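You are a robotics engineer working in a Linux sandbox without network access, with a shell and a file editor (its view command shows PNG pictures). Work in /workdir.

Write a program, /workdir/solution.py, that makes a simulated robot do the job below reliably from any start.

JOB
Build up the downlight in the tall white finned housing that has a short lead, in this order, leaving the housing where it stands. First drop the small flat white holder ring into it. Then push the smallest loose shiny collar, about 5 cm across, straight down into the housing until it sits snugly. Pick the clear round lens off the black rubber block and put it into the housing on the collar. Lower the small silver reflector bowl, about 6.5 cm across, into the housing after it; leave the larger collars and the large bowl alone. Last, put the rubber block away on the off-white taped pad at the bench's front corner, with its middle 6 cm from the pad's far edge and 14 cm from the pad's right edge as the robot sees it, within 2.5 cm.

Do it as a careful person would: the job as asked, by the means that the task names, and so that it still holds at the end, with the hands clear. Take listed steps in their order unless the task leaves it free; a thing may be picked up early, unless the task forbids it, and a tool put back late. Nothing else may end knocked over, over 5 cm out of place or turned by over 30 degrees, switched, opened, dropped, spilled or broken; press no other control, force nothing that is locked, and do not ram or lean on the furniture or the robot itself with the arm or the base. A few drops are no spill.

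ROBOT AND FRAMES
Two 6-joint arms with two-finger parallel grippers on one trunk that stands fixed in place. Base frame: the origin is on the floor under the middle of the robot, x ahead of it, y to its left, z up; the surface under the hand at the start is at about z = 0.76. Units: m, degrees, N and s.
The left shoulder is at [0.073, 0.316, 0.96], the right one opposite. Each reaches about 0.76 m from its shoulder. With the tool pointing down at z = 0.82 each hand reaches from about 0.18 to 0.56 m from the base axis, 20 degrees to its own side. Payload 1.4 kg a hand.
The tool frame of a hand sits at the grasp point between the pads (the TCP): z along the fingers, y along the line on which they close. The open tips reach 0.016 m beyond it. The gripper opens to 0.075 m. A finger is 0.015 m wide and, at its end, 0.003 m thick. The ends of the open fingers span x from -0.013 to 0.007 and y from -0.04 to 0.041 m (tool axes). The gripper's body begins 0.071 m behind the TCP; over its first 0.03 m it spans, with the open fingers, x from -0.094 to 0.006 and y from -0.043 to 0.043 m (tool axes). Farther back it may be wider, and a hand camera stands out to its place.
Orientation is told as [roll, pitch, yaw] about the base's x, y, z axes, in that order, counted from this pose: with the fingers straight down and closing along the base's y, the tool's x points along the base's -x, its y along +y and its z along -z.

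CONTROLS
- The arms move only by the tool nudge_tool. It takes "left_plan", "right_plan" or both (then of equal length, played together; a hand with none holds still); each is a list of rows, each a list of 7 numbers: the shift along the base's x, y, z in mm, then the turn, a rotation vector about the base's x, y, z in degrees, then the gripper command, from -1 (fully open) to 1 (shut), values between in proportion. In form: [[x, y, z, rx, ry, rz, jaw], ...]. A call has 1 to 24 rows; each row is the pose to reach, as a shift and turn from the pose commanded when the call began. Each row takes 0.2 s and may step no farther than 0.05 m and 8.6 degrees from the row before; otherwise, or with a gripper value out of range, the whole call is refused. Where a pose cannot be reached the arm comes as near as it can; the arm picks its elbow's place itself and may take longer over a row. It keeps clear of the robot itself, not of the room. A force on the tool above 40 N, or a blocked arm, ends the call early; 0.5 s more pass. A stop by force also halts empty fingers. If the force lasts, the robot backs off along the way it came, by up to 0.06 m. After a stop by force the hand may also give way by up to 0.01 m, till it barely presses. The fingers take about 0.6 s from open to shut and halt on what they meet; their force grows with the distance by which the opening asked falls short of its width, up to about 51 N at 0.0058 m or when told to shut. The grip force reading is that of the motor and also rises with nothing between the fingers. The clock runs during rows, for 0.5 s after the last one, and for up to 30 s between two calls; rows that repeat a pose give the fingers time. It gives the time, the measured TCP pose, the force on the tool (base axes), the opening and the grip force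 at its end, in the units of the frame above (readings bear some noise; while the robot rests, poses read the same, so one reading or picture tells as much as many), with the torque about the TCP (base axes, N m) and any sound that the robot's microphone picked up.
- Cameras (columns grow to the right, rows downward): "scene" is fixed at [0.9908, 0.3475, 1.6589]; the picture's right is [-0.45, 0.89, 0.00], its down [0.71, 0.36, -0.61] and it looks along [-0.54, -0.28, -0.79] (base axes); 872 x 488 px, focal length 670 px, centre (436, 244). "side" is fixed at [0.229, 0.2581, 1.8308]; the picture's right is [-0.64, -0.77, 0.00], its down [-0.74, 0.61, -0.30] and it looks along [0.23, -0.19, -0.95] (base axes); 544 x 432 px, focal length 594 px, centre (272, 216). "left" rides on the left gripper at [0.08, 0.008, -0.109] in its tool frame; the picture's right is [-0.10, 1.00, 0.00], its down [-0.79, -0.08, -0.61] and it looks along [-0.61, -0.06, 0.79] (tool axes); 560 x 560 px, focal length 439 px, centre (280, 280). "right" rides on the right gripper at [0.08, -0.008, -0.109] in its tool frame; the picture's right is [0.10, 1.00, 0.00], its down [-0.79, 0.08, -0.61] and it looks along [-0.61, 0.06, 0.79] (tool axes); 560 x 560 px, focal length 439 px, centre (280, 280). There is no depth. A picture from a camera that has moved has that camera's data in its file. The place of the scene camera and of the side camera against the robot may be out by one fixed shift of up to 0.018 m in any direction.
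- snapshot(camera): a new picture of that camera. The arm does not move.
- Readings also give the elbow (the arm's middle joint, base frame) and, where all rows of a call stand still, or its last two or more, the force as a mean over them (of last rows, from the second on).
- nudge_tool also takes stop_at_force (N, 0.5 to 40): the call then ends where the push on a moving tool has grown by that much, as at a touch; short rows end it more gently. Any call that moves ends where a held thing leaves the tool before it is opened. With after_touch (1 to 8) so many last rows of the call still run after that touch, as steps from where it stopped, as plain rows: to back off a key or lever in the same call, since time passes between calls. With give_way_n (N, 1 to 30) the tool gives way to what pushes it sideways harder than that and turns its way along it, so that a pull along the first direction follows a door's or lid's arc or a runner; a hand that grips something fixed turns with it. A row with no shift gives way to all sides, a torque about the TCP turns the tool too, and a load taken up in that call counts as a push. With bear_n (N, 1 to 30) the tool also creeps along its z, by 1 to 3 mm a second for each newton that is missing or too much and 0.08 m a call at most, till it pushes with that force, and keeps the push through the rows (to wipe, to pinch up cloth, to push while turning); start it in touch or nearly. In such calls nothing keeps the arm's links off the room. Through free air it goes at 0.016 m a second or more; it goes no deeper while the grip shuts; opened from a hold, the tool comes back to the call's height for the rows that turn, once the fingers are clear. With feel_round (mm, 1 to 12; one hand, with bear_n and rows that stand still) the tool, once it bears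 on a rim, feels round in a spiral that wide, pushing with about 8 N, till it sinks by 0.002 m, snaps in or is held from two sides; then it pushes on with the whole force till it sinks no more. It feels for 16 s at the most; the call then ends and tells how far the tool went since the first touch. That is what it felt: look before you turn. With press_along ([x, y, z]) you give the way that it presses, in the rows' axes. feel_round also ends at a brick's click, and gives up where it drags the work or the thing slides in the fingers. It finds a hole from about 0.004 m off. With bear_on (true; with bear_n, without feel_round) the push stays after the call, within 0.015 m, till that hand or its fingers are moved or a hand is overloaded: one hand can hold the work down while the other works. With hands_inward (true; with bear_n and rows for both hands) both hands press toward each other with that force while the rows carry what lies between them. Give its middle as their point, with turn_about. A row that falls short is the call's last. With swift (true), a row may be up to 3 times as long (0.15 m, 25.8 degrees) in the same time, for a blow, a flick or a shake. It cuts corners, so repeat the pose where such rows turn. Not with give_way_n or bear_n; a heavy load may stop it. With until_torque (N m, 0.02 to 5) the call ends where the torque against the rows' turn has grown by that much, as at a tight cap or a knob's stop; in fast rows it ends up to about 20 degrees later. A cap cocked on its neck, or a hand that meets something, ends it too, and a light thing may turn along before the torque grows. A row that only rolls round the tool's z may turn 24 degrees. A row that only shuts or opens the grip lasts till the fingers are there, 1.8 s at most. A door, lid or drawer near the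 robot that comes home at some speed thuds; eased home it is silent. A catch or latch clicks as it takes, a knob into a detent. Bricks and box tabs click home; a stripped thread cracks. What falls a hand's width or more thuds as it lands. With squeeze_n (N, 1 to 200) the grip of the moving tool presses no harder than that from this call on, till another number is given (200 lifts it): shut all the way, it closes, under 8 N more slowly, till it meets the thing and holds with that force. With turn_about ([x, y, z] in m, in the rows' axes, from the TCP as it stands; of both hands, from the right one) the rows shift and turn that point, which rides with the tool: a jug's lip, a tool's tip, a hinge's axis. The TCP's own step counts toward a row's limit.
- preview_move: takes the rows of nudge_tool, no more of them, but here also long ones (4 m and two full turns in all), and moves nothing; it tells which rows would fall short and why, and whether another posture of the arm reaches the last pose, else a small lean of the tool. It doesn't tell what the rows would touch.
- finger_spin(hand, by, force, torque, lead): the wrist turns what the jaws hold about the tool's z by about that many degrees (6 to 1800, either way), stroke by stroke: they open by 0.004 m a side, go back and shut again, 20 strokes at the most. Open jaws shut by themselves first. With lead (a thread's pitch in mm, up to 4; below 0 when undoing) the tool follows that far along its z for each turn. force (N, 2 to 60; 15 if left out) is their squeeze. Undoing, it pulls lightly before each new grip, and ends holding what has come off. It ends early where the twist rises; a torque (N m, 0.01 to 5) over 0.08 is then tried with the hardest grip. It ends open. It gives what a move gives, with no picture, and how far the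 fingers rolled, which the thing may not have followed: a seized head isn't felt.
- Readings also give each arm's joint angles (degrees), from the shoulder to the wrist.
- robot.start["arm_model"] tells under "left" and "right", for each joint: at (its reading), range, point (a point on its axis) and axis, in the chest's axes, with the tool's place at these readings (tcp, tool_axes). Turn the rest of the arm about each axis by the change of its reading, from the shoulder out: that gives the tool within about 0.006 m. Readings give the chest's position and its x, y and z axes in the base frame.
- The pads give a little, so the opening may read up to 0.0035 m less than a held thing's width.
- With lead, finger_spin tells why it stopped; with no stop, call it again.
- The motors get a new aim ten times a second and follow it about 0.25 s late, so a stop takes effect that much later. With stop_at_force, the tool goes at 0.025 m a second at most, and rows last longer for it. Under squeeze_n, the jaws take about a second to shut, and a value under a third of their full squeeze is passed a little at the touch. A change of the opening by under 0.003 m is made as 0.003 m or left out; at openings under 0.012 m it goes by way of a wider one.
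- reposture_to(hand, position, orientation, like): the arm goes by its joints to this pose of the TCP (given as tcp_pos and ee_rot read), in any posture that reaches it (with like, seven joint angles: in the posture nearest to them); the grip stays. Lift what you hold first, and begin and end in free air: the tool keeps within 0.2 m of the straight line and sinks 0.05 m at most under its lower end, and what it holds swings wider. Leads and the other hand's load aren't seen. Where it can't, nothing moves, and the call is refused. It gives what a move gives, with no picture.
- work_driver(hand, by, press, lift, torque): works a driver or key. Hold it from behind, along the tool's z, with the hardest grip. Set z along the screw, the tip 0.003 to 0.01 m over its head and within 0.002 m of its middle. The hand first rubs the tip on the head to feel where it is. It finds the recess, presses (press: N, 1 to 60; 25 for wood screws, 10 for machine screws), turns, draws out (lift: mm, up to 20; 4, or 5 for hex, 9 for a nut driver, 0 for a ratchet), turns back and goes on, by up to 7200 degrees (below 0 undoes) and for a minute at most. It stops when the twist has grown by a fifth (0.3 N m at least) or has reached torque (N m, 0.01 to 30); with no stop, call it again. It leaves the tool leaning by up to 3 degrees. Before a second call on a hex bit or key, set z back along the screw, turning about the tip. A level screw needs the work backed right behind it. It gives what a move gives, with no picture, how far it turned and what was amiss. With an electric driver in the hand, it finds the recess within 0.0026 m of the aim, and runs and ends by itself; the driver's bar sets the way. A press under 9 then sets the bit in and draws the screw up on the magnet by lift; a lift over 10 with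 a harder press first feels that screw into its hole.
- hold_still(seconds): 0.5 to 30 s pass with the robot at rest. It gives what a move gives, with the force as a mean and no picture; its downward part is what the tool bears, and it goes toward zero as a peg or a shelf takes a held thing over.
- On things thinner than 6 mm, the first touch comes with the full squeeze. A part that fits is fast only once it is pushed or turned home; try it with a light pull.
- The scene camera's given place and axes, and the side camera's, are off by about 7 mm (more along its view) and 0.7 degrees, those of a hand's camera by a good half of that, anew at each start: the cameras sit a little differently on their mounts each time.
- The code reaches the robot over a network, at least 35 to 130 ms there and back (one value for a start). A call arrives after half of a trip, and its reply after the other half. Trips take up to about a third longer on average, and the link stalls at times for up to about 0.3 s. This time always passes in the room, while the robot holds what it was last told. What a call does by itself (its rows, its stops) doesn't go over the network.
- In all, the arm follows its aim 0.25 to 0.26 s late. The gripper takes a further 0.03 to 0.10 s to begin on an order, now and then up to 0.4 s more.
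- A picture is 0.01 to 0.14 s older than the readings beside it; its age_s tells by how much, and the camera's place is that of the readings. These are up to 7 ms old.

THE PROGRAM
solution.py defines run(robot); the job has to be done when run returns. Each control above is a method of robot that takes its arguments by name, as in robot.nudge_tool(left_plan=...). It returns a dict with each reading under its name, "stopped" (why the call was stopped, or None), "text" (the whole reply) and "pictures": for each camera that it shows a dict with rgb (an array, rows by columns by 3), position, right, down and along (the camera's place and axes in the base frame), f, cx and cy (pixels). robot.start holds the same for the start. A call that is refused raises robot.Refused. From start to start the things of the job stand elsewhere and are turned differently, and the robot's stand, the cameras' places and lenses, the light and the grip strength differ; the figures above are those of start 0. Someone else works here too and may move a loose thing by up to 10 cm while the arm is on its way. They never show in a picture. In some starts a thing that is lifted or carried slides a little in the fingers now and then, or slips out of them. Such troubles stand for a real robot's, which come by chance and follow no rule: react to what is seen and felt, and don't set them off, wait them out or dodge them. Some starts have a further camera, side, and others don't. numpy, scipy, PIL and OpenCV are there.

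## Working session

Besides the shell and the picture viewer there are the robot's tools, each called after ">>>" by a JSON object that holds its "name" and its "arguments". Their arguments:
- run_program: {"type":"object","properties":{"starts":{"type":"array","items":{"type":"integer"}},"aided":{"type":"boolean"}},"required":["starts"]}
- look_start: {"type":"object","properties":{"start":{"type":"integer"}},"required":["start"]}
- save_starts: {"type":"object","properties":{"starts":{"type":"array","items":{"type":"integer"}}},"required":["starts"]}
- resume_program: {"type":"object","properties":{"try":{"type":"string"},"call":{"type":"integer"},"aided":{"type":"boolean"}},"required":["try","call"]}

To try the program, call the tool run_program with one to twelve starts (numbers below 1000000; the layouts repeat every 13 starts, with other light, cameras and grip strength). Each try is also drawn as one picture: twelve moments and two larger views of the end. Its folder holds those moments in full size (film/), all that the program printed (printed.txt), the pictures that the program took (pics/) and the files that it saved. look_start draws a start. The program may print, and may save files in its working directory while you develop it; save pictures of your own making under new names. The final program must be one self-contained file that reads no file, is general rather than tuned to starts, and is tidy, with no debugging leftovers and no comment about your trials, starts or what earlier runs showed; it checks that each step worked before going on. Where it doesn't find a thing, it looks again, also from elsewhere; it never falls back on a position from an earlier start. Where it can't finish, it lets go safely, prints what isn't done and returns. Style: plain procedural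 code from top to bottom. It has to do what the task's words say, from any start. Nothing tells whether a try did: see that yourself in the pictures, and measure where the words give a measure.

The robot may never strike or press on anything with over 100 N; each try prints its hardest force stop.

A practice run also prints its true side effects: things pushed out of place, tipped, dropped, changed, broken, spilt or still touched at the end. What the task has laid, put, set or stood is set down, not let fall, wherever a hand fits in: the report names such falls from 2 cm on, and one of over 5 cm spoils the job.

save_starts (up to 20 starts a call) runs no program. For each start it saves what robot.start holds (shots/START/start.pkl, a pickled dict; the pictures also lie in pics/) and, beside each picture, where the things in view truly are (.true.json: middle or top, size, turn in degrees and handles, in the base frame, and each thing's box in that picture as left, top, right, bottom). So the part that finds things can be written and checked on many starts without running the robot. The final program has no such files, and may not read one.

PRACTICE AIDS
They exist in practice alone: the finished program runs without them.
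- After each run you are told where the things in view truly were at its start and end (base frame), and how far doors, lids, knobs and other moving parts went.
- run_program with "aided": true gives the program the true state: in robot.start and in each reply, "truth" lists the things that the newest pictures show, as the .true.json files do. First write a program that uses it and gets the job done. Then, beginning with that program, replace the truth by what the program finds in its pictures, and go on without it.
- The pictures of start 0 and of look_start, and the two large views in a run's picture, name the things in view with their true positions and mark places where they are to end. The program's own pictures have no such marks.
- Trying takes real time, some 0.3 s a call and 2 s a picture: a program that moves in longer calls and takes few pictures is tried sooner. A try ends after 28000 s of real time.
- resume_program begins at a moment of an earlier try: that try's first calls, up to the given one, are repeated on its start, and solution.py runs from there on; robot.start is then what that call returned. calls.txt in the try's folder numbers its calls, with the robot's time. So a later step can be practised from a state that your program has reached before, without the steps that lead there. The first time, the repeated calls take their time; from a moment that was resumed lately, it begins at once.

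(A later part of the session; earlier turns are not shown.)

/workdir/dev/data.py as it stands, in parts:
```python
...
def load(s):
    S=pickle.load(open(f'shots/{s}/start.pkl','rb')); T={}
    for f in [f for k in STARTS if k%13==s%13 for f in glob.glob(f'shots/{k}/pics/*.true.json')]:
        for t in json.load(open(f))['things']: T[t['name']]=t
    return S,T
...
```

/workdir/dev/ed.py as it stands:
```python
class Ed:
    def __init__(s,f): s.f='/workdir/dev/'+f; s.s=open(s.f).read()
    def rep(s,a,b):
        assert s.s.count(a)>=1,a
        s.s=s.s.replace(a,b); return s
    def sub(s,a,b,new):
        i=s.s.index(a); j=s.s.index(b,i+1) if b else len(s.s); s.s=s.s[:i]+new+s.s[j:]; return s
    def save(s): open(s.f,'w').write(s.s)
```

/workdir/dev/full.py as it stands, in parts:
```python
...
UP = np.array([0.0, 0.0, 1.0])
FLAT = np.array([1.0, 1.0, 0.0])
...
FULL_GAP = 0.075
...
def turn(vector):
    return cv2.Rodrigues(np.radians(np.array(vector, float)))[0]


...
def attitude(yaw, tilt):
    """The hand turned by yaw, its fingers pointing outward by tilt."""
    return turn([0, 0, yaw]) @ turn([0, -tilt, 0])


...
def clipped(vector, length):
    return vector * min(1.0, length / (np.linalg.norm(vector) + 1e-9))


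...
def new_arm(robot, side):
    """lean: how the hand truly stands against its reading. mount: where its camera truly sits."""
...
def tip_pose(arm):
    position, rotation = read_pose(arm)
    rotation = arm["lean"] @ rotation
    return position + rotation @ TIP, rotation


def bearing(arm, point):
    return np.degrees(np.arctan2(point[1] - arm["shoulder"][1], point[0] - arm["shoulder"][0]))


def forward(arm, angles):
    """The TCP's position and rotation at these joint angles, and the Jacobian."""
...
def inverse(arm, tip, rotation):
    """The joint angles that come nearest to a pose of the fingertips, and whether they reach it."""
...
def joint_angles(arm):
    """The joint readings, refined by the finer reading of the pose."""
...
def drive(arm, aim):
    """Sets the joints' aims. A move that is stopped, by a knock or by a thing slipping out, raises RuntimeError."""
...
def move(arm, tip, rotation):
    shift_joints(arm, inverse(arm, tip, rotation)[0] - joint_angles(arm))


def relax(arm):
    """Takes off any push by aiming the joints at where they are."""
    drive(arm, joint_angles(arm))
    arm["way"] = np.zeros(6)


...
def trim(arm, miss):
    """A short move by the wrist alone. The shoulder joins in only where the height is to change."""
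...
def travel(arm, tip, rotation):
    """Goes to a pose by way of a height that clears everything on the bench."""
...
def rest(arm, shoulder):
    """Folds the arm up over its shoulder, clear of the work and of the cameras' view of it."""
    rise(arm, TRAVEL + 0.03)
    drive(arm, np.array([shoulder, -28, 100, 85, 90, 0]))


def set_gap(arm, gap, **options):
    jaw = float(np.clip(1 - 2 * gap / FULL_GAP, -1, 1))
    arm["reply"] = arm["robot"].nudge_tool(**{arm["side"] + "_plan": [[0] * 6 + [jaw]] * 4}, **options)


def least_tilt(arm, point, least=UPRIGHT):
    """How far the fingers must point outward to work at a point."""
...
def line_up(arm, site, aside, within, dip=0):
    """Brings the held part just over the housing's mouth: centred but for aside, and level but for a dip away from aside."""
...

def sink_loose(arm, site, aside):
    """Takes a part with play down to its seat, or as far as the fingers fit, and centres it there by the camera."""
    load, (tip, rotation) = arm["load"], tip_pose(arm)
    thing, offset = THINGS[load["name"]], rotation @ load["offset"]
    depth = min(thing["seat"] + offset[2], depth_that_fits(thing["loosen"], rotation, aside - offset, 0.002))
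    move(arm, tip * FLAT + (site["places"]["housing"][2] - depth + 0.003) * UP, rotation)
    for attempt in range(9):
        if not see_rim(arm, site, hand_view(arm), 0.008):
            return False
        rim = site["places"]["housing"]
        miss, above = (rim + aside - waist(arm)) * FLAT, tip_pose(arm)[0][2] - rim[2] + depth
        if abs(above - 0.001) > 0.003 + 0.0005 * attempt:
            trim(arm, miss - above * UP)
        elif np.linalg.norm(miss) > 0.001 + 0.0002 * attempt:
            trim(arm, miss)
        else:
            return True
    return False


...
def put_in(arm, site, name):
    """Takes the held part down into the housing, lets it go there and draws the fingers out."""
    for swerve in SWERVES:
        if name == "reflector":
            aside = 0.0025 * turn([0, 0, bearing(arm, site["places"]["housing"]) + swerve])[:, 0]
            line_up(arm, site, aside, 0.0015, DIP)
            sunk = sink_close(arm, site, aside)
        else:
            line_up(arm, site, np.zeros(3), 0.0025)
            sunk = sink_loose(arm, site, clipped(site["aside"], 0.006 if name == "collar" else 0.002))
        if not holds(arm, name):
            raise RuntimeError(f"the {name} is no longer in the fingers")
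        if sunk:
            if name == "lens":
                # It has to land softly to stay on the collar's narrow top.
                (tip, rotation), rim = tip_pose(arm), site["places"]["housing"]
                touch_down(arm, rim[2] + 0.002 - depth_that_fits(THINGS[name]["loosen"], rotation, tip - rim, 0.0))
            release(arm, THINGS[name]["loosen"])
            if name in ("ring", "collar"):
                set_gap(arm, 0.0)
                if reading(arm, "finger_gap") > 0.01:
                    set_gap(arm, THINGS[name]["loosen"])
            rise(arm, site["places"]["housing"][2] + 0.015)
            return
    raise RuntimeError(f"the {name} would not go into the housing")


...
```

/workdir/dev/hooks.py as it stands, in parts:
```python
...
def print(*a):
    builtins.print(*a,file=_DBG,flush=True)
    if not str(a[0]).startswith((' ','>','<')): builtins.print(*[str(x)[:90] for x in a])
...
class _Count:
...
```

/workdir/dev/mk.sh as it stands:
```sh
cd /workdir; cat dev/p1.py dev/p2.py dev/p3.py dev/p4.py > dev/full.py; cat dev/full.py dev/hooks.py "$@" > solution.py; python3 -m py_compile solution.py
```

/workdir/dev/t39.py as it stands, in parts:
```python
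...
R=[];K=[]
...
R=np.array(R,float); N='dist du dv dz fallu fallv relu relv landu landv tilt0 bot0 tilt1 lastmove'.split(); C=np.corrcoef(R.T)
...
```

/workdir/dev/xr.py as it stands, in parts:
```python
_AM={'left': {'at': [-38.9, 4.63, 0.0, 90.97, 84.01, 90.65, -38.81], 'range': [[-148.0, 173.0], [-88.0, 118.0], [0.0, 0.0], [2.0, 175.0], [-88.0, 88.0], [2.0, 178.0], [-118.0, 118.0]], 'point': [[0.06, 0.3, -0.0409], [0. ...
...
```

```bash
cd /workdir; grep '  X' runs/081*/dbg.txt | sed 's/  */ /g'; cp dev/final_v11.py solution.py
```

```text
 X 0 asked [ 0. 0. -28.] got hold [-2.2 0.1 -1.1] dummy [0. 0. 0.1] open [ 0.5 -0.2 1.9]
 X 1 asked [0.4 0.8 4. ] got [0. 2.1 4. ] hold [0. 0. 0.] dummy [ 0.2 -0.1 0.8] open [0.4 0.2 0.8]
 X 2 asked [ 1.1 0.4 -0. ] got [-0.1 -0. 0.6] hold [0.1 0. 0.2] dummy [0.1 0. 0.1] open [ 0.9 -0. 0.6]
 X 3 asked [0.7 0.4 0. ] got [ 1.7 -0. -1.3] hold [0. 0. 0.] dummy [-0.1 0. -0.1] open [-0.9 0.2 0.4]
 X 4 asked [ 0. 0. -28.] got hold [-1.2 -0.1 -1.9] dummy [-0. 0.1 -0.1] open [-1.3 -0.3 -1.5]
 X 5 asked [0. 0.5 4. ] got [0.8 1.9 8. ] hold [0. 0. 0.] dummy [-0.1 0. 0.5] open [ 0.6 -0.2 0. ]
 X 6 asked [-0.2 -0.5 0. ] got [ 0.1 -1.8 -0.2] hold [-0. 0. -0.] dummy [0. 0. 0.] open [-0. -0.2 0.1]
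 X 7 asked [ 0. -0.3 -0. ] got [0. 0. 0.] hold [0. 0. 0.] dummy [0. 0. 0.1] open [ 0. -0.1 0.1]
 X 8 asked [ 0. 0. -28.] got hold [-0.1 -0. -1.1] dummy [-0. 0.1 0. ] open [-0.2 -0.3 -0.1]
 X 9 asked [-0.3 0. -4. ] got [ 0.2 0.4 -5.3] hold [0. 0. 0.] dummy [ 0.1 -0. 0.1] open [ 0.1 -0.8 0.7]
 X 10 asked [ 1.2 -2.7 -0. ] got [-0.5 -2.3 -4.1] hold [0.1 0. 0. ] dummy [ 0. 0. -0.1] open [ 0.3 -0.6 -2.8]
 X 11 asked [-0.2 -0.4 0. ] got [0. 0. 0.] hold [0. 0. 0.] dummy [ 0. 0. -0.1] open [-0. -0.3 -0.1]
 X 0 asked [ 0. 0. -28.] got hold [0. 0. 0.] dummy [-0.8 0. -1.8] open [ 0.6 -0.1 5.4]
 X 1 asked [ 0.3 2.1 -4. ] got [ -3.4 2.9 -19.7] hold [ 0.8 -0.2 1.3] dummy [-0. 0. 0.1] open [ 0.4 -0.1 -3.9]
 X 2 asked [-0.5 2. 0. ] got [-0.5 1.7 7.9] hold [0. 0. 0.] dummy [-1. 0.3 -9.3] open [-0.4 -0.2 -1.8]
 X 3 asked [ 0.8 -0.5 -0. ] got [ -0.2 -1.5 -10.6] hold [-1.3 -0.2 -2.6] dummy [0.1 0. 0.1] open [ 0.8 -0.2 1.6]
 X 4 asked [ 0. 0. -28.] got hold [0. 0. 0.] dummy [1.1 0.1 9.6] open [0. 0.3 0.1]
 X 5 asked [ 0.2 0.1 -4. ] got [ 0.4 -0.3 1. ] hold [ 0. 0. -0.1] dummy [ 0. 0. -0.1] open [-0.9 -0.3 -8.4]
 X 6 asked [-0.1 -0.9 -0. ] got [ 0.6 -1.4 -2.2] hold [0. 0. 0.] dummy [ 0. 0. -0.1] open [-1.4 -1. -1.7]
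 X 7 asked [ 0.1 0. -0. ] got [0. 0. 0.] hold [0. 0. 0.2] dummy [0.1 0. 0.1] open [ 1.7 -0.2 10.4]
 X 8 asked [ 0. 0. -28.] got hold [0. 0. 0.] dummy [-0.4 -0.1 -4. ] open [-0. -0.1 1.3]
 X 9 asked [0.7 0.9 4. ] got [1. 1.3 2.6] hold [1.1 0.2 9.7] dummy [0. 0. 0.1] open [1.2 0.4 8.1]
 X 10 asked [-1. 0.7 -0. ] got [-1.1 0.1 2.8] hold [0. 0. 0.] dummy [-0.1 -0. -0.2] open [0. 0.3 0. ]
 X 11 asked [ 1.1 -1.1 0. ] got [ 3.6 -1.1 10.3] hold [-0. -0.5 1.4] dummy [0.1 0. 0. ] open [0. 0.3 0.3]
 X 0 asked [ 0. 0. -28.] got hold [-0.2 0. -1.1] dummy [-0.1 0.1 0.1] open [0. 0.1 0.1]
 X 1 asked [-0. -1.2 4. ] got [ 0.3 -1.9 3.5] hold [0. 0. 0.] dummy [0. 0.1 0. ] open [-0.1 0.2 0.4]
 X 2 asked [ 0.3 -1. -0. ] got [ 0.1 -0.6 0. ] hold [-0. 0.1 0. ] dummy [0. 0. 0.1] open [-1. -0.4 0.4]
 X 3 asked [ 0.2 -0.5 0. ] got [ 0.6 -0.3 0. ] hold [0. 0. 0.] dummy [0. 0. 0.1] open [ 0.8 -0.5 0.4]
 X 4 asked [ 0. 0. -28.] got hold [-0.1 0.7 0.1] dummy [ 0. 0. -0.1] open [-0.4 0.3 -1.2]
 X 5 asked [ 0.9 -1.6 -4. ] got [ 0.8 -2.4 -3.1] hold [0. 0. 0.] dummy [-0. 0.1 -0.1] open [-1. -0.3 -2.1]
 X 6 asked [ 1.5 -0.3 -0. ] got [1.4 0.8 0.3] hold [0. 0. 0.] dummy [ 0. 0. -0.1] open [-0.2 0. -0.1]
 X 7 asked [0.9 0.3 0. ] got [ 1.4 -0.4 0.5] hold [0. 0. 0.] dummy [-0.1 -0. -0.1] open [-0. -0. -0.1]
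 X 8 asked [ 0. 0. -28.] got hold [-0.1 -0.4 -0. ] dummy [ 0. -0. 0.] open [-0.1 -0. -0. ]
 X 9 asked [-0.4 -1.5 -4. ] got [-0.3 -2.4 -2.5] hold [0. 0. 0.] dummy [0. 0.1 0. ] open [-0.1 -0.3 -1.6]
 X 10 asked [ 0.9 0.2 -0. ] got [-0.1 -0.2 -0.1] hold [ 0. -0.3 -0.2] dummy [0. 0. 0.] open [ 0.1 0.2 -0.1]
 X 11 asked [-1.4 0.9 0. ] got [-0.6 2.3 -0.3] hold [0. 0. 0.] dummy [-0.1 0.1 -0.3] open [-1.4 0.3 -0.4]
```

```bash
cd /workdir; cat > dev/x41.py <<'E'

def run(robot):
    _R.update(calls=0,pics=0); robot=_Count(robot)
    arm=new_arm(robot,'left'); arm['inward']=-1
    rng=np.random.default_rng(1); rows=[]
    for dist,b in ((0.55,-25),(0.585,-15),(0.5,-30)):
        p=arm['shoulder']*FLAT+turn([0,0,b])@[dist,0,0.86]; R=attitude(b,least_tilt(arm,p-0.03*UP)); M=turn([0,0,b]).T
        travel(arm,p+0.03*UP,R); set_gap(arm,0.051)
        for k in range(12):
            t=tip_pose(arm)[0]
            if k%4==0:
                move(arm,p+0.028*UP,R); move(arm,p,R); miss=np.array([0,0,-0.028])
            else:
                miss=rng.normal(size=3)*[0.0012,0.001,0]; 
                if k%4==1: miss[2]=rng.choice([-0.004,0.004])
                trim(arm,M.T@miss)
            t0=tip_pose(arm)[0]; a0=joint_angles(arm); e0=arm['aim']-a0
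            relax(arm)
            t1=tip_pose(arm)[0]; a1=joint_angles(arm); set_gap(arm,0.055); t3=tip_pose(arm)[0]; a3=joint_angles(arm); set_gap(arm,0.051)
            print('  X',k,'asked',miss*1e3,'got',M@(t0-t)*1e3 if k%4 else '','relax',M@(t1-t0)*1e3,'open',M@(t3-t1)*1e3,'| err',np.round(e0*100).astype(int),'relax',np.round((a1-a0)*100).astype(int),'open',np.round((a3-a1)*100).astype(int))
E
sh dev/mk.sh dev/x41.py
```

```text
(no output)
```

>>> {"name": "run_program", "arguments": {"starts": [165], "aided": true}}

```text
start 165: the program ran to its end; ended at 188 s after 165 calls; force stops 0; side effects: none; picture: runs/082_start165/film.png
truly, at the start (base frame, m): holder ring middle [0.62, 0.364, 0.762], turned 21.0 degrees; downlight housing middle [0.62, 0.203, 0.794], turned -34.0 degrees; reflector collar middle [0.41, 0.09, 0.774], turned -90.0 degrees; first housing mouth top [0.62, 0.203, 0.775], turned -26.0 degrees; lens middle [0.39, 0.19, 0.785], turned -90.0 degrees; reflector middle [0.43, 0.29, 0.776], turned -90.0 degrees; rubber block middle [0.39, 0.19, 0.772], turned -90.0 degrees; taped work pad top [0.384, -0.132, 0.762], turned -90.0 degrees; right driver bit middle [0.375, -0.255, 0.917], turned to -0.0 degrees (shut 0.0, open 360.0); right torque collar middle [0.375, -0.255, 0.971], turned to 60.0 degrees (shut 0.0, open 200.0); tape roll middle [0.499, -0.318, 0.786], turned -90.0 degrees; LED test bulb middle [0.417, -0.451, 0.69], turned 0.0 degrees; right start lever middle [0.388, -0.276, 1.057], turned to -0.0 degrees (shut 0.0, open 4.0); rail light plug middle [0.554, -0.461, 0.701], turned 180.0 degrees; electric screwdriver middle [0.376, -0.255, 1.085], turned -60.0 degrees; tissue paper middle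 [0.314, -0.165, 0.762], its own corners [[0.274, -0.146, 0.762], [0.295, -0.205, 0.762], [0.353, -0.183, 0.762], [0.332, -0.125, 0.762]], 100% lying open
truly, at the end (base frame, m): holder ring middle [0.62, 0.364, 0.762], turned 21.0 degrees; downlight housing middle [0.62, 0.203, 0.794], turned -34.0 degrees; reflector collar middle [0.41, 0.09, 0.774], turned -90.0 degrees; first housing mouth top [0.62, 0.203, 0.775], turned -26.0 degrees; lens middle [0.39, 0.19, 0.785], turned -90.0 degrees; reflector middle [0.43, 0.29, 0.776], turned -90.0 degrees; rubber block middle [0.39, 0.19, 0.772], turned -90.0 degrees; taped work pad top [0.384, -0.132, 0.762], turned -90.0 degrees; lead connector middle [0.557, 0.143, 0.763], turned -64.0 degrees; right driver bit middle [0.375, -0.255, 0.917], turned to -0.0 degrees (shut 0.0, open 360.0); right torque collar middle [0.375, -0.255, 0.971], turned to 60.0 degrees (shut 0.0, open 200.0); tape roll middle [0.499, -0.318, 0.786], turned -90.0 degrees; small downlight housing middle [0.541, -0.119, 0.783], turned -90.0 degrees; LED test bulb middle [0.417, -0.451, 0.69], turned 0.0 degrees; screw bag middle [0.672, -0.011, 0.784]; right start lever middle [0.388, -0.276, 1.057], turned to -0.0 degrees (shut 0.0, open 4.0)
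truly, parts that move: right driver bit turns from 0 (shut) to 360 (open) degrees: -0 at the start, -0 to -0 on the way, -0 at the end; right torque collar turns from 0 (shut) to 200 (open) degrees: 60 at the start, 60 to 60 on the way, 60 at the end; right start lever turns from 0 (shut) to 4 (open) degrees: -0 at the start, -0 to -0 on the way, -0 at the end
```

```bash
cd /workdir; grep '  X' runs/082*/dbg.txt | sed 's/  */ /g'; cp dev/final_v11.py solution.py
```

```text
 X 0 asked [ 0. 0. -28.] got relax [-0.8 -0.4 -0.8] open [0.2 0.5 0.7] | err [ 6 -63 -44 14 7 -8] relax [ 3 -4 23 -5 -7 -4] open [ -5 0 -16 14 1 2]
 X 1 asked [0.4 0.8 4. ] got [-0.4 1.7 1. ] relax [0.3 0.2 0. ] open [-0. -0.1 -0.3] | err [ -5 -116 8 -25 -7 -7] relax [ -5 0 1 -10 -10 -3] open [ 1 -1 7 -4 0 1]
 X 2 asked [ 1.1 0.4 -0. ] got [0.3 0.8 0.3] relax [ 0.5 0.7 -0.4] open [-0.4 -0.6 1.2] | err [ 2 4 -7 -18 27 1] relax [ -6 6 1 -16 1 2] open [ 6 10 -49 51 -1 -2]
 X 3 asked [0.7 0.4 0. ] got [-0. -0.1 0.2] relax [0.2 0.1 0.3] open [-0.1 0.1 -0. ] | err [ -1 -12 45 -60 0 0] relax [-1 -2 -2 -3 0 0] open [-1 2 -3 4 0 -1]
 X 4 asked [ 0. 0. -28.] got relax [-1.2 0.3 0.4] open [ 0.5 -0.1 0.8] | err [ 9 -209 163 -134 10 22] relax [ -4 -45 75 -28 0 3] open [ 1 -2 -11 1 0 1]
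 X 5 asked [0. 0.5 4. ] got [1.3 0.5 6.7] relax [ 0.4 0.3 -0.1] open [-0.1 0.2 -0.3] | err [ -4 -93 -44 44 14 -2] relax [ -5 2 0 -11 -5 3] open [-2 0 7 -2 0 -1]
 X 6 asked [-0.2 -0.5 0. ] got [-0.2 -1.6 -0.1] relax [0.2 0.7 0.2] open [-0.1 -0.6 0. ] | err [ 5 -1 -9 8 -2 -3] relax [-3 -4 2 -4 10 -2] open [ 6 6 -12 9 1 3]
 X 7 asked [ 0. -0.3 -0. ] got [0. 0. 0.] relax [0. 0. 0.] open [0. 0.2 0. ] | err [ 0 1 1 0 -10 0] relax [0 0 0 0 0 0] open [-2 0 0 0 0 -1]
 X 8 asked [ 0. 0. -28.] got relax [0. 0.2 0. ] open [-0.1 0. -0.2] | err [ -1 -145 23 -33 7 0] relax [ -6 -17 34 -27 -11 -3] open [ 0 -2 7 -3 0 0]
 X 9 asked [-0.3 0. -4. ] got [ 0.5 -0.7 -3.9] relax [ 0.2 0.4 -0.7] open [-0.3 -0.4 -0.2] | err [ -3 98 -28 31 7 4] relax [ -7 6 6 -12 -5 2] open [ 5 1 -1 6 0 -3]
 X 10 asked [ 1.2 -2.7 -0. ] got [ 0.9 -3.7 2.4] relax [ 0.1 0.5 -0.1] open [0. 0.9 0. ] | err [ 0 -7 44 -64 -13 0] relax [-2 4 -7 2 10 -1] open [-9 0 0 0 0 0]
 X 11 asked [-0.2 -0.4 0. ] got [-0.6 -1.7 -0.4] relax [0.1 0.5 0.3] open [0.1 0. 0. ] | err [ 5 -5 2 -15 -14 12] relax [-4 0 -7 1 6 3] open [ 0 1 -1 -1 0 0]
 X 0 asked [ 0. 0. -28.] got relax [0.6 0.1 1. ] open [ 0.1 0.3 -0.1] | err [ 22 -79 -21 -62 29 18] relax [ -1 -36 57 -53 0 -1] open [ -7 -2 8 -6 -10 2]
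 X 1 asked [ 0.3 2.1 -4. ] got [-0.7 2.9 -4.6] relax [ 0.4 -0.3 1.3] open [ 0. 0. -0.1] | err [ 11 116 -135 79 26 -9] relax [ 2 2 -30 18 -5 1] open [ 0 1 0 -1 0 0]
 X 2 asked [-0.5 2. 0. ] got [-1.7 2.5 -3.2] relax [-0.4 -0.6 -0.9] open [-1.5 0.2 -1.8] | err [ 2 -4 -28 15 37 1] relax [ 4 2 14 -9 -5 2] open [-2 1 29 9 0 -1]
 X 3 asked [ 0.8 -0.5 -0. ] got [ 0.2 -0.9 1.5] relax [ 0.3 0.2 -0.2] open [-0. 0.1 0. ] | err [ -4 0 -16 -33 -39 -2] relax [ 0 5 -1 -7 5 0] open [-1 0 0 0 0 0]
 X 4 asked [ 0. 0. -28.] got relax [2.4 0.7 5.8] open [-1. 0.3 -1.6] | err [ 9 -277 166 -189 -28 7] relax [ -7 -83 58 -72 -2 -4] open [-1 19 -9 22 7 5]
 X 5 asked [ 0.2 0.1 -4. ] got [-1.8 -0.8 -7.7] relax [1. 0.3 2.4] open [0.1 0.4 0.2] | err [ 4 68 -87 31 2 2] relax [ -2 6 -62 36 0 -1] open [ -4 4 -10 2 2 3]
 X 6 asked [-0.1 -0.9 -0. ] got [-1.4 -1.3 -1.5] relax [0.5 0. 0.2] open [-0.1 -0. -0.2] | err [ 9 -11 50 -49 -18 -1] relax [ 2 3 -7 -7 6 1] open [ 0 -2 7 -1 0 0]
 X 7 asked [ 0.1 0. -0. ] got [0. 0. 0.] relax [0. 0. 0.] open [0. 0. 0.] | err [-1 -1 0 8 -6 0] relax [0 0 0 0 0 0] open [0 0 0 0 0 0]
 X 8 asked [ 0. 0. -28.] got relax [ 1.6 -0.5 3.6] open [-0.4 -0.6 0.1] | err [ -7 -293 250 -233 14 10] relax [ 2 -108 152 -128 -10 1] open [ 8 -3 3 4 5 -1]
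 X 9 asked [0.7 0.9 4. ] got [ 1.6 1.7 10.1] relax [ 0.5 -1.4 2.1] open [-0.5 0.8 -0.4] | err [ -2 -117 -13 18 30 -1] relax [ 14 3 -49 31 0 2] open [-7 -7 20 -7 2 1]
 X 10 asked [-1. 0.7 -0. ] got [-1.7 1.5 -6.2] relax [0. 0. 0.] open [-0.2 -0.1 -0.2] | err [-10 -9 -51 41 -7 -9] relax [ 0 4 -9 7 0 0] open [ 1 -3 11 -7 0 1]
 X 11 asked [ 1.1 -1.1 0. ] got [ 0.7 -1.1 0.7] relax [ 0.4 0.1 -0.5] open [ 0.1 -0.1 0. ] | err [ 2 5 -2 -24 -23 -8] relax [ 0 9 -5 -5 5 0] open [ 1 -1 3 -7 0 0]
 X 0 asked [ 0. 0. -28.] got relax [-0.3 -0.6 0.1] open [0. 0.1 0. ] | err [-16 100 14 7 -11 10] relax [ 7 2 -7 13 0 -2] open [-1 0 0 0 0 -1]
 X 1 asked [-0. -1.2 4. ] got [-0.5 -1.6 0.7] relax [-0.8 0. -1.6] open [-0.1 -0.4 0.2] | err [ -5 -125 8 1 -32 -3] relax [ 0 8 20 -9 -1 -6] open [ 5 -1 -4 10 1 3]
 X 2 asked [ 0.3 -1. -0. ] got [-0.7 -1.5 -0.5] relax [-0. 0.1 -0.1] open [0. 0. 0.] | err [ -8 -7 -23 27 -38 1] relax [1 1 1 0 5 0] open [0 0 0 0 0 0]
 X 3 asked [ 0.2 -0.5 0. ] got [ 0. -0.8 -0. ] relax [0. 0. 0.1] open [ 0. 0. -0.1] | err [ 0 -2 1 -2 -29 -10] relax [ 3 -2 1 -2 8 -8] open [ 0 1 0 -1 0 0]
 X 4 asked [ 0. 0. -28.] got relax [-2.2 -0.1 -4.2] open [ 1.4 -0.2 -0.4] | err [ 3 115 8 22 9 -32] relax [ -4 55 -15 45 -10 4] open [ 5 2 13 -47 5 -3]
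 X 5 asked [ 0.9 -1.6 -4. ] got [ 2.3 -0.6 -1.6] relax [-0.7 -0.3 -3.2] open [-0.1 -0.3 -0.1] | err [ 7 109 -7 21 -32 8] relax [ 3 31 12 -11 0 1] open [4 0 1 0 1 2]
 X 6 asked [ 1.5 -0.3 -0. ] got [-0.3 0.4 -0. ] relax [ 0.2 -0.5 -0.8] open [-0.2 -0.6 -0.4] | err [ 3 -34 -11 -37 0 2] relax [ 5 -5 28 -34 0 3] open [ 7 4 1 0 0 -2]
 X 7 asked [0.9 0.3 0. ] got [-0.1 0.3 0.4] relax [ 0.1 -0.3 0.2] open [-0. -0.1 -0.1] | err [ -5 1 -20 -11 0 -3] relax [ 4 -1 -1 1 1 2] open [ 2 1 1 0 -1 -4]
 X 8 asked [ 0. 0. -28.] got relax [ 0.2 -0.6 0.8] open [-0. -0.1 -0.1] | err [-14 100 61 -24 -16 -4] relax [ 5 -6 -6 5 0 3] open [1 1 1 0 0 1]
 X 9 asked [-0.4 -1.5 -4. ] got [-0.7 -2.2 -5.8] relax [0.7 0.6 0.7] open [ 0. -0.8 -0.5] | err [ -4 77 -25 16 -14 -2] relax [-4 -3 -7 -7 5 -2] open [ 9 -2 17 -19 1 5]
 X 10 asked [ 0.9 0.2 -0. ] got [-0.1 -0.1 -0.2] relax [ 0.1 -0.1 0.2] open [-0.1 -0. 0. ] | err [ -8 5 -16 -4 -10 1] relax [ 1 0 -5 1 0 0] open [ 0 -1 1 1 0 0]
 X 11 asked [-1.4 0.9 0. ] got [-1.5 1.3 -0.5] relax [-0. -0.2 0. ] open [0. 0. 0.] | err [ 0 1 -2 15 26 6] relax [ 0 2 -4 4 -4 5] open [0 0 0 0 0 0]
```

```bash
cd /workdir; cat > dev/x42.py <<'E'

def run(robot):
    _R.update(calls=0,pics=0); robot=_Count(robot)
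    arm=new_arm(robot,'left'); arm['inward']=-1
    rng=np.random.default_rng(1); rows=[]
    for dist,b in ((0.55,-25),(0.585,-15),(0.5,-30)):
        p=arm['shoulder']*FLAT+turn([0,0,b])@[dist,0,0.86]; R=attitude(b,least_tilt(arm,p-0.03*UP)); M=turn([0,0,b]).T
        travel(arm,p+0.03*UP,R); set_gap(arm,0.051)
        for k in range(12):
            t=tip_pose(arm)[0]
            if k%4==0:
                move(arm,p+0.028*UP,R); move(arm,p,R); miss=np.array([0,0,-0.028])
            else:
                miss=rng.normal(size=3)*[0.0012,0.001,0]; 
                if k%4==1: miss[2]=rng.choice([-0.004,0.004])
                trim(arm,M.T@miss)
            t0=tip_pose(arm)[0]; a0=joint_angles(arm); e0=arm['aim']-a0
            jaw=1-2*0.051/FULL_GAP
            arm['reply']=robot.nudge_tool(left_plan=[[0,0,0.3,0,0,0,jaw]]*2+[[0,0,0,0,0,0,jaw]]*2)
            t1=tip_pose(arm)[0]; a1=joint_angles(arm); set_gap(arm,0.055); t3=tip_pose(arm)[0]; a3=joint_angles(arm); set_gap(arm,0.051); t4=tip_pose(arm)[0]
            print('  X',k,'asked',miss*1e3,'got',M@(t0-t)*1e3 if k%4 else '','tiny',M@(t1-t0)*1e3,'open',M@(t3-t1)*1e3,'shut',M@(t4-t3)*1e3,'| err',np.round(e0*100).astype(int),'tiny',np.round((a1-a0)*100).astype(int))
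E
sh dev/mk.sh dev/x42.py
```

```text
(no output)
```

>>> {"name": "run_program", "arguments": {"starts": [165], "aided": true}}

```text
start 165: the program ran to its end; ended at 205 s after 164 calls; force stops 0; side effects: none; picture: runs/083_start165/film.png
truly, at the start (base frame, m): holder ring middle [0.62, 0.364, 0.762], turned 21.0 degrees; downlight housing middle [0.62, 0.203, 0.794], turned -34.0 degrees; reflector collar middle [0.41, 0.09, 0.774], turned -90.0 degrees; first housing mouth top [0.62, 0.203, 0.775], turned -26.0 degrees; lens middle [0.39, 0.19, 0.785], turned -90.0 degrees; reflector middle [0.43, 0.29, 0.776], turned -90.0 degrees; rubber block middle [0.39, 0.19, 0.772], turned -90.0 degrees; taped work pad top [0.384, -0.132, 0.762], turned -90.0 degrees; right driver bit middle [0.375, -0.255, 0.917], turned to -0.0 degrees (shut 0.0, open 360.0); right torque collar middle [0.375, -0.255, 0.971], turned to 60.0 degrees (shut 0.0, open 200.0); tape roll middle [0.499, -0.318, 0.786], turned -90.0 degrees; LED test bulb middle [0.417, -0.451, 0.69], turned 0.0 degrees; right start lever middle [0.388, -0.276, 1.057], turned to -0.0 degrees (shut 0.0, open 4.0); rail light plug middle [0.554, -0.461, 0.701], turned 180.0 degrees; electric screwdriver middle [0.376, -0.255, 1.085], turned -60.0 degrees; tissue paper middle [0.314, -0.165, 0.762], its own corners [[0.274, -0.146, 0.762], [0.295, -0.205, 0.762], [0.353, -0.183, 0.762], [0.332, -0.125, 0.762]], 100% lying open
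truly, at the end (base frame, m): holder ring middle [0.62, 0.364, 0.762], turned 21.0 degrees; downlight housing middle [0.62, 0.203, 0.794], turned -34.0 degrees; reflector collar middle [0.41, 0.09, 0.774], turned -90.0 degrees; first housing mouth top [0.62, 0.203, 0.775], turned -26.0 degrees; lens middle [0.39, 0.19, 0.785], turned -90.0 degrees; reflector middle [0.43, 0.29, 0.776], turned -90.0 degrees; rubber block middle [0.39, 0.19, 0.772], turned -90.0 degrees; taped work pad top [0.384, -0.132, 0.762], turned -90.0 degrees; lead connector middle [0.557, 0.143, 0.763], turned -64.0 degrees; right driver bit middle [0.375, -0.255, 0.917], turned to -0.0 degrees (shut 0.0, open 360.0); right torque collar middle [0.375, -0.255, 0.971], turned to 60.0 degrees (shut 0.0, open 200.0); tape roll middle [0.499, -0.318, 0.786], turned -90.0 degrees; small downlight housing middle [0.541, -0.119, 0.783], turned -90.0 degrees; LED test bulb middle [0.417, -0.451, 0.69], turned 0.0 degrees; screw bag middle [0.672, -0.011, 0.784]; right start lever middle [0.388, -0.276, 1.057], turned to -0.0 degrees (shut 0.0, open 4.0)
truly, parts that move: right driver bit turns from 0 (shut) to 360 (open) degrees: -0 at the start, -0 to -0 on the way, -0 at the end; right torque collar turns from 0 (shut) to 200 (open) degrees: 60 at the start, 60 to 60 on the way, 60 at the end; right start lever turns from 0 (shut) to 4 (open) degrees: -0 at the start, -0 to -0 on the way, -0 at the end
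```

```bash
cd /workdir; grep '  X' runs/083*/dbg.txt | sed 's/  */ /g'; cp dev/final_v11.py solution.py
```

```text
 X 0 asked [ 0. 0. -28.] got tiny [-0.1 -0.5 0.1] open [-1.3 0. -0.7] shut [ 1.1 -0.2 6.6] | err [ 10 -118 79 -41 18 -10] tiny [ 6 -4 4 0 0 -2]
 X 1 asked [0.4 0.8 4. ] got [0.7 0.3 2. ] tiny [-0. 0.1 -0.1] open [-0.2 0. 0.7] shut [-0. -0.1 -0.1] | err [ 3 -99 15 -20 35 -9] tiny [-1 1 1 0 0 0]
 X 2 asked [ 1.1 0.4 -0. ] got [1.2 0.1 2.1] tiny [0. 0.1 0. ] open [ 1.3 0.7 -0.1] shut [-0. -0.2 0. ] | err [ 3 -74 18 -37 49 -9] tiny [-1 0 0 0 0 -1]
 X 3 asked [0.7 0.4 0. ] got [-0.7 -0.3 0.5] tiny [ 0.1 -0. 0.2] open [ 1.4 -0.4 3.8] shut [-0.2 0. -4.2] | err [ 3 -69 13 -32 39 -9] tiny [ 0 -1 -2 0 0 0]
 X 4 asked [ 0. 0. -28.] got tiny [-0.1 0. -0.1] open [ 0.1 -0.6 0.6] shut [ 1.4 -0.2 2.8] | err [ 9 -157 47 -62 -10 -25] tiny [0 0 1 1 0 0]
 X 5 asked [0. 0.5 4. ] got [0. 1.7 3.3] tiny [-0. -0.1 -0.1] open [0.2 0.1 0.7] shut [-0.3 0.2 1.2] | err [ -3 -127 54 -25 8 -16] tiny [1 1 1 0 0 1]
 X 6 asked [-0.2 -0.5 0. ] got [-0.7 -1.4 -0.3] tiny [-0. -0.2 0.1] open [-0.2 -0.3 3. ] shut [ 1.4 -0.1 3.3] | err [ 11 -61 -43 22 10 -10] tiny [ 5 -3 3 -1 4 -3]
 X 7 asked [ 0. -0.3 -0. ] got [0.1 0. 0. ] tiny [-0.1 0.4 0. ] open [ 0.7 0.1 -2.4] shut [-1.2 0.3 -3.3] | err [ -1 -42 59 -52 -10 -11] tiny [-4 -2 4 -3 0 -2]
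 X 8 asked [ 0. 0. -28.] got tiny [-0.1 -0.1 -0. ] open [-0. 0.1 0.1] shut [0. 0.1 0.1] | err [ 3 -172 95 -90 24 18] tiny [ 1 -3 6 0 0 1]
 X 9 asked [-0.3 0. -4. ] got [ 0.9 0.8 -8.8] tiny [-0.2 -0.6 -0.4] open [-0.1 -0.5 -0.1] shut [-0.1 0.3 -0.1] | err [ 12 94 -15 42 22 8] tiny [ 8 5 -1 3 6 4]
 X 10 asked [ 1.2 -2.7 -0. ] got [ 0.1 -3.8 -2.4] tiny [-0.1 -0. -0.2] open [ 0.1 -0.4 0. ] shut [-0.4 -0.2 0.2] | err [ 4 37 29 -12 -9 4] tiny [0 2 1 2 0 0]
 X 11 asked [-0.2 -0.4 0. ] got [0. 0. 0.] tiny [ 0. 0. -0.1] open [-0.1 -0.5 0. ] shut [-0. 0.3 -0.1] | err [ 1 39 27 -18 -12 3] tiny [ 0 1 0 -1 0 0]
 X 0 asked [ 0. 0. -28.] got tiny [ 2. -0.4 2.9] open [-0.2 -0.1 -0.2] shut [-2. -0.2 -5.6] | err [ 22 -82 54 -40 -15 -2] tiny [ 6 -6 -38 -9 4 -2]
 X 1 asked [ 0.3 2.1 -4. ] got [ 0.5 2.7 -0.9] tiny [ 0. 0. -0.1] open [-0.3 0.3 -2.1] shut [-2.5 -0.4 -7.8] | err [ 13 71 37 -30 27 -1] tiny [-1 6 -9 4 -5 -1]
 X 2 asked [-0.5 2. 0. ] got [-0.3 1.7 4. ] tiny [ 0.3 -0.3 0.4] open [0.3 0.6 0.3] shut [ 0. -0.4 0.1] | err [ 8 16 36 -44 27 1] tiny [ 3 1 -9 0 0 2]
 X 3 asked [ 0.8 -0.5 -0. ] got [-0.2 -2.3 -6.3] tiny [0.1 0.5 0.3] open [ 0.2 0.4 -1.7] shut [-0.1 0.3 0. ] | err [ 3 1 -57 20 5 -1] tiny [-6 -2 -1 1 0 2]
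 X 4 asked [ 0. 0. -28.] got tiny [1.8 0. 1.6] open [-0.5 -0.1 -2. ] shut [-0.3 -0.2 -0.1] | err [ -12 -143 121 -119 -14 25] tiny [ -2 -18 13 -47 -5 -1]
 X 5 asked [ 0.2 0.1 -4. ] got [ 0.5 -0.1 -4.6] tiny [-0.5 0.7 -1.4] open [-1.4 -0.2 -4.2] shut [ 1.1 -0.1 1.5] | err [-10 87 27 -15 -9 -7] tiny [-6 9 9 0 -1 -4]
 X 6 asked [-0.1 -0.9 -0. ] got [ 0.1 -0.5 0.1] tiny [ 0. 0. -0.1] open [-0.2 0.3 -0.5] shut [-0. -0.2 0.1] | err [ -8 39 40 -21 -21 0] tiny [ 0 1 0 -1 0 0]
 X 7 asked [ 0.1 0. -0. ] got [0. 0. 0.] tiny [ 0.1 0. -0.1] open [ 0.4 -0.3 0.6] shut [-0.1 -0.1 0. ] | err [ -6 31 47 -28 -18 -5] tiny [ 0 1 -1 -1 0 0]
 X 8 asked [ 0. 0. -28.] got tiny [ 3. -0.1 6.6] open [ 1.3 -0.1 6.4] shut [-0.1 0.3 0.1] | err [ 10 -313 200 -201 25 21] tiny [ 1 -73 24 -59 0 1]
 X 9 asked [0.7 0.9 4. ] got [ 3.7 0.4 15.6] tiny [-1.2 0. -4.3] open [ 1.9 -0.2 8.9] shut [0.1 0.3 0.1] | err [ 9 -89 101 -60 24 6] tiny [ 2 -33 151 -92 7 1]
 X 10 asked [-1. 0.7 -0. ] got [-2.8 0.4 -4.7] tiny [-0.2 -0.1 -0.4] open [-0.1 0.1 -0.1] shut [-1.9 0. -2.7] | err [ 15 -42 19 -9 48 9] tiny [1 2 2 0 0 1]
 X 11 asked [ 1.1 -1.1 0. ] got [ 4.8 -2.1 9.5] tiny [ 0.2 -0.3 0.2] open [-1.1 0.4 -2.6] shut [-0.4 -0.6 0.5] | err [ 2 16 16 -6 -34 -2] tiny [ 2 6 -14 8 0 1]
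 X 0 asked [ 0. 0. -28.] got tiny [-0.1 0. -0.2] open [-0.9 -0.2 -1.9] shut [-0.1 0.6 -0.1] | err [ 0 68 12 -6 34 17] tiny [0 1 2 0 0 0]
 X 1 asked [-0. -1.2 4. ] got [-0.9 -2.2 1.9] tiny [-0.1 -0.1 0.5] open [-0.1 -0.1 0.4] shut [-0. 0.2 0. ] | err [ -3 -104 -25 26 -29 -4] tiny [ 1 -4 -4 8 -2 -9]
 X 2 asked [ 0.3 -1. -0. ] got [-0. -0.7 0.1] tiny [0.1 0.1 0.1] open [ 0. -0.1 0.2] shut [0.1 0. 0.1] | err [ 2 -98 -14 8 -25 -1] tiny [ 0 -4 3 -4 0 0]
 X 3 asked [ 0.2 -0.5 0. ] got [ 0. -0.7 0.1] tiny [ 0. -0.2 0. ] open [0.1 0.1 0.1] shut [0. 0. 0.1] | err [ -8 -93 -11 6 -44 -1] tiny [ 2 -1 3 -5 0 1]
 X 4 asked [ 0. 0. -28.] got tiny [-2.9 0.2 -5.6] open [ 0. -0.6 0.6] shut [-0.1 0.3 0. ] | err [-19 111 8 20 -22 -4] tiny [ -5 66 -6 47 -10 -3]
 X 5 asked [ 0.9 -1.6 -4. ] got [ 0.3 -0.5 -6.8] tiny [ 0.2 -0.3 0.2] open [ 0. -0.3 -0.1] shut [ 0.1 -0.4 0.1] | err [ -8 82 -19 4 -24 -3] tiny [ 3 -2 -1 -3 0 1]
 X 6 asked [ 1.5 -0.3 -0. ] got [-0.6 0.4 -1.3] tiny [ 0.5 0.1 -0.2] open [ 0.1 -0.8 0.3] shut [-0. -0.1 0. ] | err [-13 69 -20 -26 -19 0] tiny [ -2 13 -17 3 -1 -1]
 X 7 asked [0.9 0.3 0. ] got [1.5 0.9 0. ] tiny [-0.1 -0.2 -0. ] open [-0.3 -0.1 -0.3] shut [ 1.5 0.2 -0.1] | err [-10 54 0 -17 -13 1] tiny [ 5 -1 1 1 7 3]
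 X 8 asked [ 0. 0. -28.] got tiny [-1.5 -0.4 -3.3] open [-0.4 -0.3 -1.1] shut [0.9 0. 0.2] | err [13 90 46 -6 17 -2] tiny [ 7 28 19 1 7 4]
 X 9 asked [-0.4 -1.5 -4. ] got [-1.9 -3. -6. ] tiny [-0. 0.2 -0.1] open [-0.4 0.4 -1.8] shut [-0.4 -0.7 -0.6] | err [ -6 71 23 -9 -30 -1] tiny [-2 1 0 -1 0 -1]
 X 10 asked [ 0.9 0.2 -0. ] got [-0.4 0.4 -0.1] tiny [ 0. -0.1 0. ] open [-0.2 -0.2 -0. ] shut [0.1 0. 0. ] | err [ 1 66 -23 -1 -16 -2] tiny [ 1 0 -1 0 0 1]
 X 11 asked [-1.4 0.9 0. ] got [-1.8 1.7 -0.2] tiny [0. 0.1 0. ] open [ 0.1 -0.2 0.3] shut [ 0.1 -0.1 0. ] | err [ 2 64 -17 4 32 2] tiny [-2 0 0 0 -1 -1]
```

```bash
cd /workdir; cat >> dev/t39.py <<'E'
import pickle
if len(sys.argv)==1:
    K2,R2=pickle.load(open('/tmp/t38.pkl','rb')); assert K2==K
    N2='run dist err errz free0 free1 dz dz2 dconf ctilt ringerr trimerr rel'.split()
    cols={n:R2[:,i] for i,n in enumerate(N2)}; cols.update({n:R[:,i] for i,n in enumerate(N)})
    for use in (['trimerr'],['trimerr','du'],['trimerr','du','free0'],['trimerr','du','free0','tilt0','dist','dz2','dconf','ctilt']):
        X=np.c_[np.ones(len(R)),np.array([cols[u]-cols[u].mean() for u in use]).T]; y=cols['landu']; c=np.linalg.lstsq(X,y,rcond=None)[0]; res=y-X@c; s=np.sqrt(res@res/(len(y)-len(c))); se=s*np.sqrt(np.diag(np.linalg.inv(X.T@X)))
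        print(' '.join('%s %.3f(%.2f)'%(n,a,b) for n,a,b in zip(['c']+use,c,se)),'resid %.2f'%s)
E
python3 dev/t39.py 2>/dev/null | tail -4
```

```text
c 0.026(0.15) trimerr 0.971(0.21) resid 1.11
c 0.026(0.14) trimerr 1.092(0.21) du 0.493(0.19) resid 1.06
c 0.026(0.14) trimerr 1.041(0.20) du 0.568(0.19) free0 0.391(0.20) resid 1.03
c 0.026(0.14) trimerr 0.935(0.22) du 0.602(0.19) free0 0.413(0.21) tilt0 0.227(0.16) dist -0.001(0.00) dz2 0.225(0.21) dconf -0.441(0.25) ctilt -0.143(0.33) resid 1.03
```

```bash
cd /workdir/dev; cat > /tmp/e.py <<'E'
import sys; sys.path.insert(0,'/workdir/dev')
from ed import Ed
Ed('p2.py').rep('''    drive(arm, np.array([shoulder, -28, 100, 85, 90, 0]))
''','''    start, end = joint_angles(arm), np.array([shoulder, -28, 100, 85, 90, 0])
    for share in (0.5, 1.0):
        with suppress(arm["robot"].Refused):
            drive(arm, start + share * (end - start))
''').save()
Ed('p4.py').rep('def sink_loose(arm, site, aside):','def sink_loose(arm, site, aside, within):').rep('''depth + 0.003) * UP, rotation)
    for attempt in range(9):
''','''depth + 0.003) * UP, rotation)
    # Joints that still strain toward their aims would shift as the fingers open.
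    relax(arm)
    for attempt in range(12):
''').rep('''            trim(arm, miss - above * UP)
        elif np.linalg.norm(miss) > 0.001 + 0.0002 * attempt:
''','''            trim(arm, miss - above * UP)
            relax(arm)
        elif np.linalg.norm(miss) > within * (1 + attempt / 6):
''').rep('''            line_up(arm, site, np.zeros(3), 0.0025)
            sunk = sink_loose(arm, site, clipped(site["aside"], 0.006 if name == "collar" else 0.002))
''','''            # The collar's skirt has to pass over the ring, wherever that lies, and has little play round it.
            farthest, within = (0.006, 0.0005) if name == "collar" else (0.002, 0.001)
            line_up(arm, site, np.zeros(3), 0.0025)
            sunk = sink_loose(arm, site, clipped(site["aside"], farthest), within)
''').rep('abs(above - 0.001) > 0.003 + 0.0005 * attempt','abs(above - 0.001) > 0.003 + 0.0004 * attempt').save()
E
python3 /tmp/e.py; diff p4.py p4_v11.py; cd ..; sh dev/mk.sh
python3 - <<'E'
import sys; sys.path.insert(0,'/workdir/dev')
import pickle,glob,numpy as np
exec(open('/workdir/dev/full.py').read())
exec(open('/workdir/dev/xr.py').read().split('def _resumed')[0])
np.set_printoptions(precision=2,suppress=True)
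arm=dict(model=_AM['left'],chest=np.array([0,0,.96]),lean=np.eye(3),side='left',shoulder=np.array([.06,.3,.92]),most_bend=150)
for p,tilt,roll in (([.45,-.2,.905],40,0),([.45,-.05,.905],23,0),([.63,.16,.93],12,108),([.36,.1,.905],23,0),([.4,.0,.93],0,0)):
    p=np.array(p); a,ok=inverse(arm,p,attitude(bearing(arm,p),tilt)@turn([0,0,roll])); e=np.array([-30,-28,100,85,90,0])
    print(ok,a,[forward(arm,a+s*(e-a))[0] for s in (0,.25,.5,.75,1)])
E
```

```text
297c297
< def sink_loose(arm, site, aside, within):
---
> def sink_loose(arm, site, aside):
303,305c303
<     # Joints that still strain toward their aims would shift as the fingers open.
<     relax(arm)
<     for attempt in range(12):
---
>     for attempt in range(9):
310c308
<         if abs(above - 0.001) > 0.003 + 0.0004 * attempt:
---
>         if abs(above - 0.001) > 0.003 + 0.0005 * attempt:
312,313c310
<             relax(arm)
<         elif np.linalg.norm(miss) > within * (1 + attempt / 6):
---
>         elif np.linalg.norm(miss) > 0.001 + 0.0002 * attempt:
352,353d348
<             # The collar's skirt has to pass over the ring, wherever that lies, and has little play round it.
<             farthest, within = (0.006, 0.0005) if name == "collar" else (0.002, 0.001)
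355c350
<             sunk = sink_loose(arm, site, clipped(site["aside"], farthest), within)
---
>             sunk = sink_loose(arm, site, clipped(site["aside"], 0.006 if name == "collar" else 0.002))
False [52.05 65.5  24.   49.92 90.    0.  ] [array([ 0.45, -0.19,  0.92]), array([0.52, 0.02, 1.02]), array([0.48, 0.22, 1.08]), array([0.35, 0.35, 1.11]), array([0.2 , 0.38, 1.09])]
True [41.91 48.6  49.35 59.05 90.    0.  ] [array([ 0.45, -0.05,  0.92]), array([0.47, 0.12, 1.01]), array([0.42, 0.26, 1.06]), array([0.32, 0.35, 1.09]), array([0.2 , 0.38, 1.09])]
False [ 11.6   59.65  24.    86.    95.74 116.  ] [array([0.59, 0.17, 0.94]), array([0.53, 0.26, 1.03]), array([0.43, 0.33, 1.09]), array([0.31, 0.37, 1.1 ]), array([0.2 , 0.38, 1.09])]
True [ 33.7    8.86 108.83  39.3   90.     0.  ] [array([0.36, 0.1 , 0.92]), array([0.37, 0.2 , 0.97]), array([0.34, 0.29, 1.02]), array([0.28, 0.35, 1.06]), array([0.2 , 0.38, 1.09])]
False [41.43 58.63 24.   86.   90.    0.02] [array([ 0.42, -0.02,  0.94]), array([0.45, 0.13, 1.03]), array([0.4 , 0.27, 1.08]), array([0.31, 0.35, 1.1 ]), array([0.2 , 0.38, 1.09])]
```

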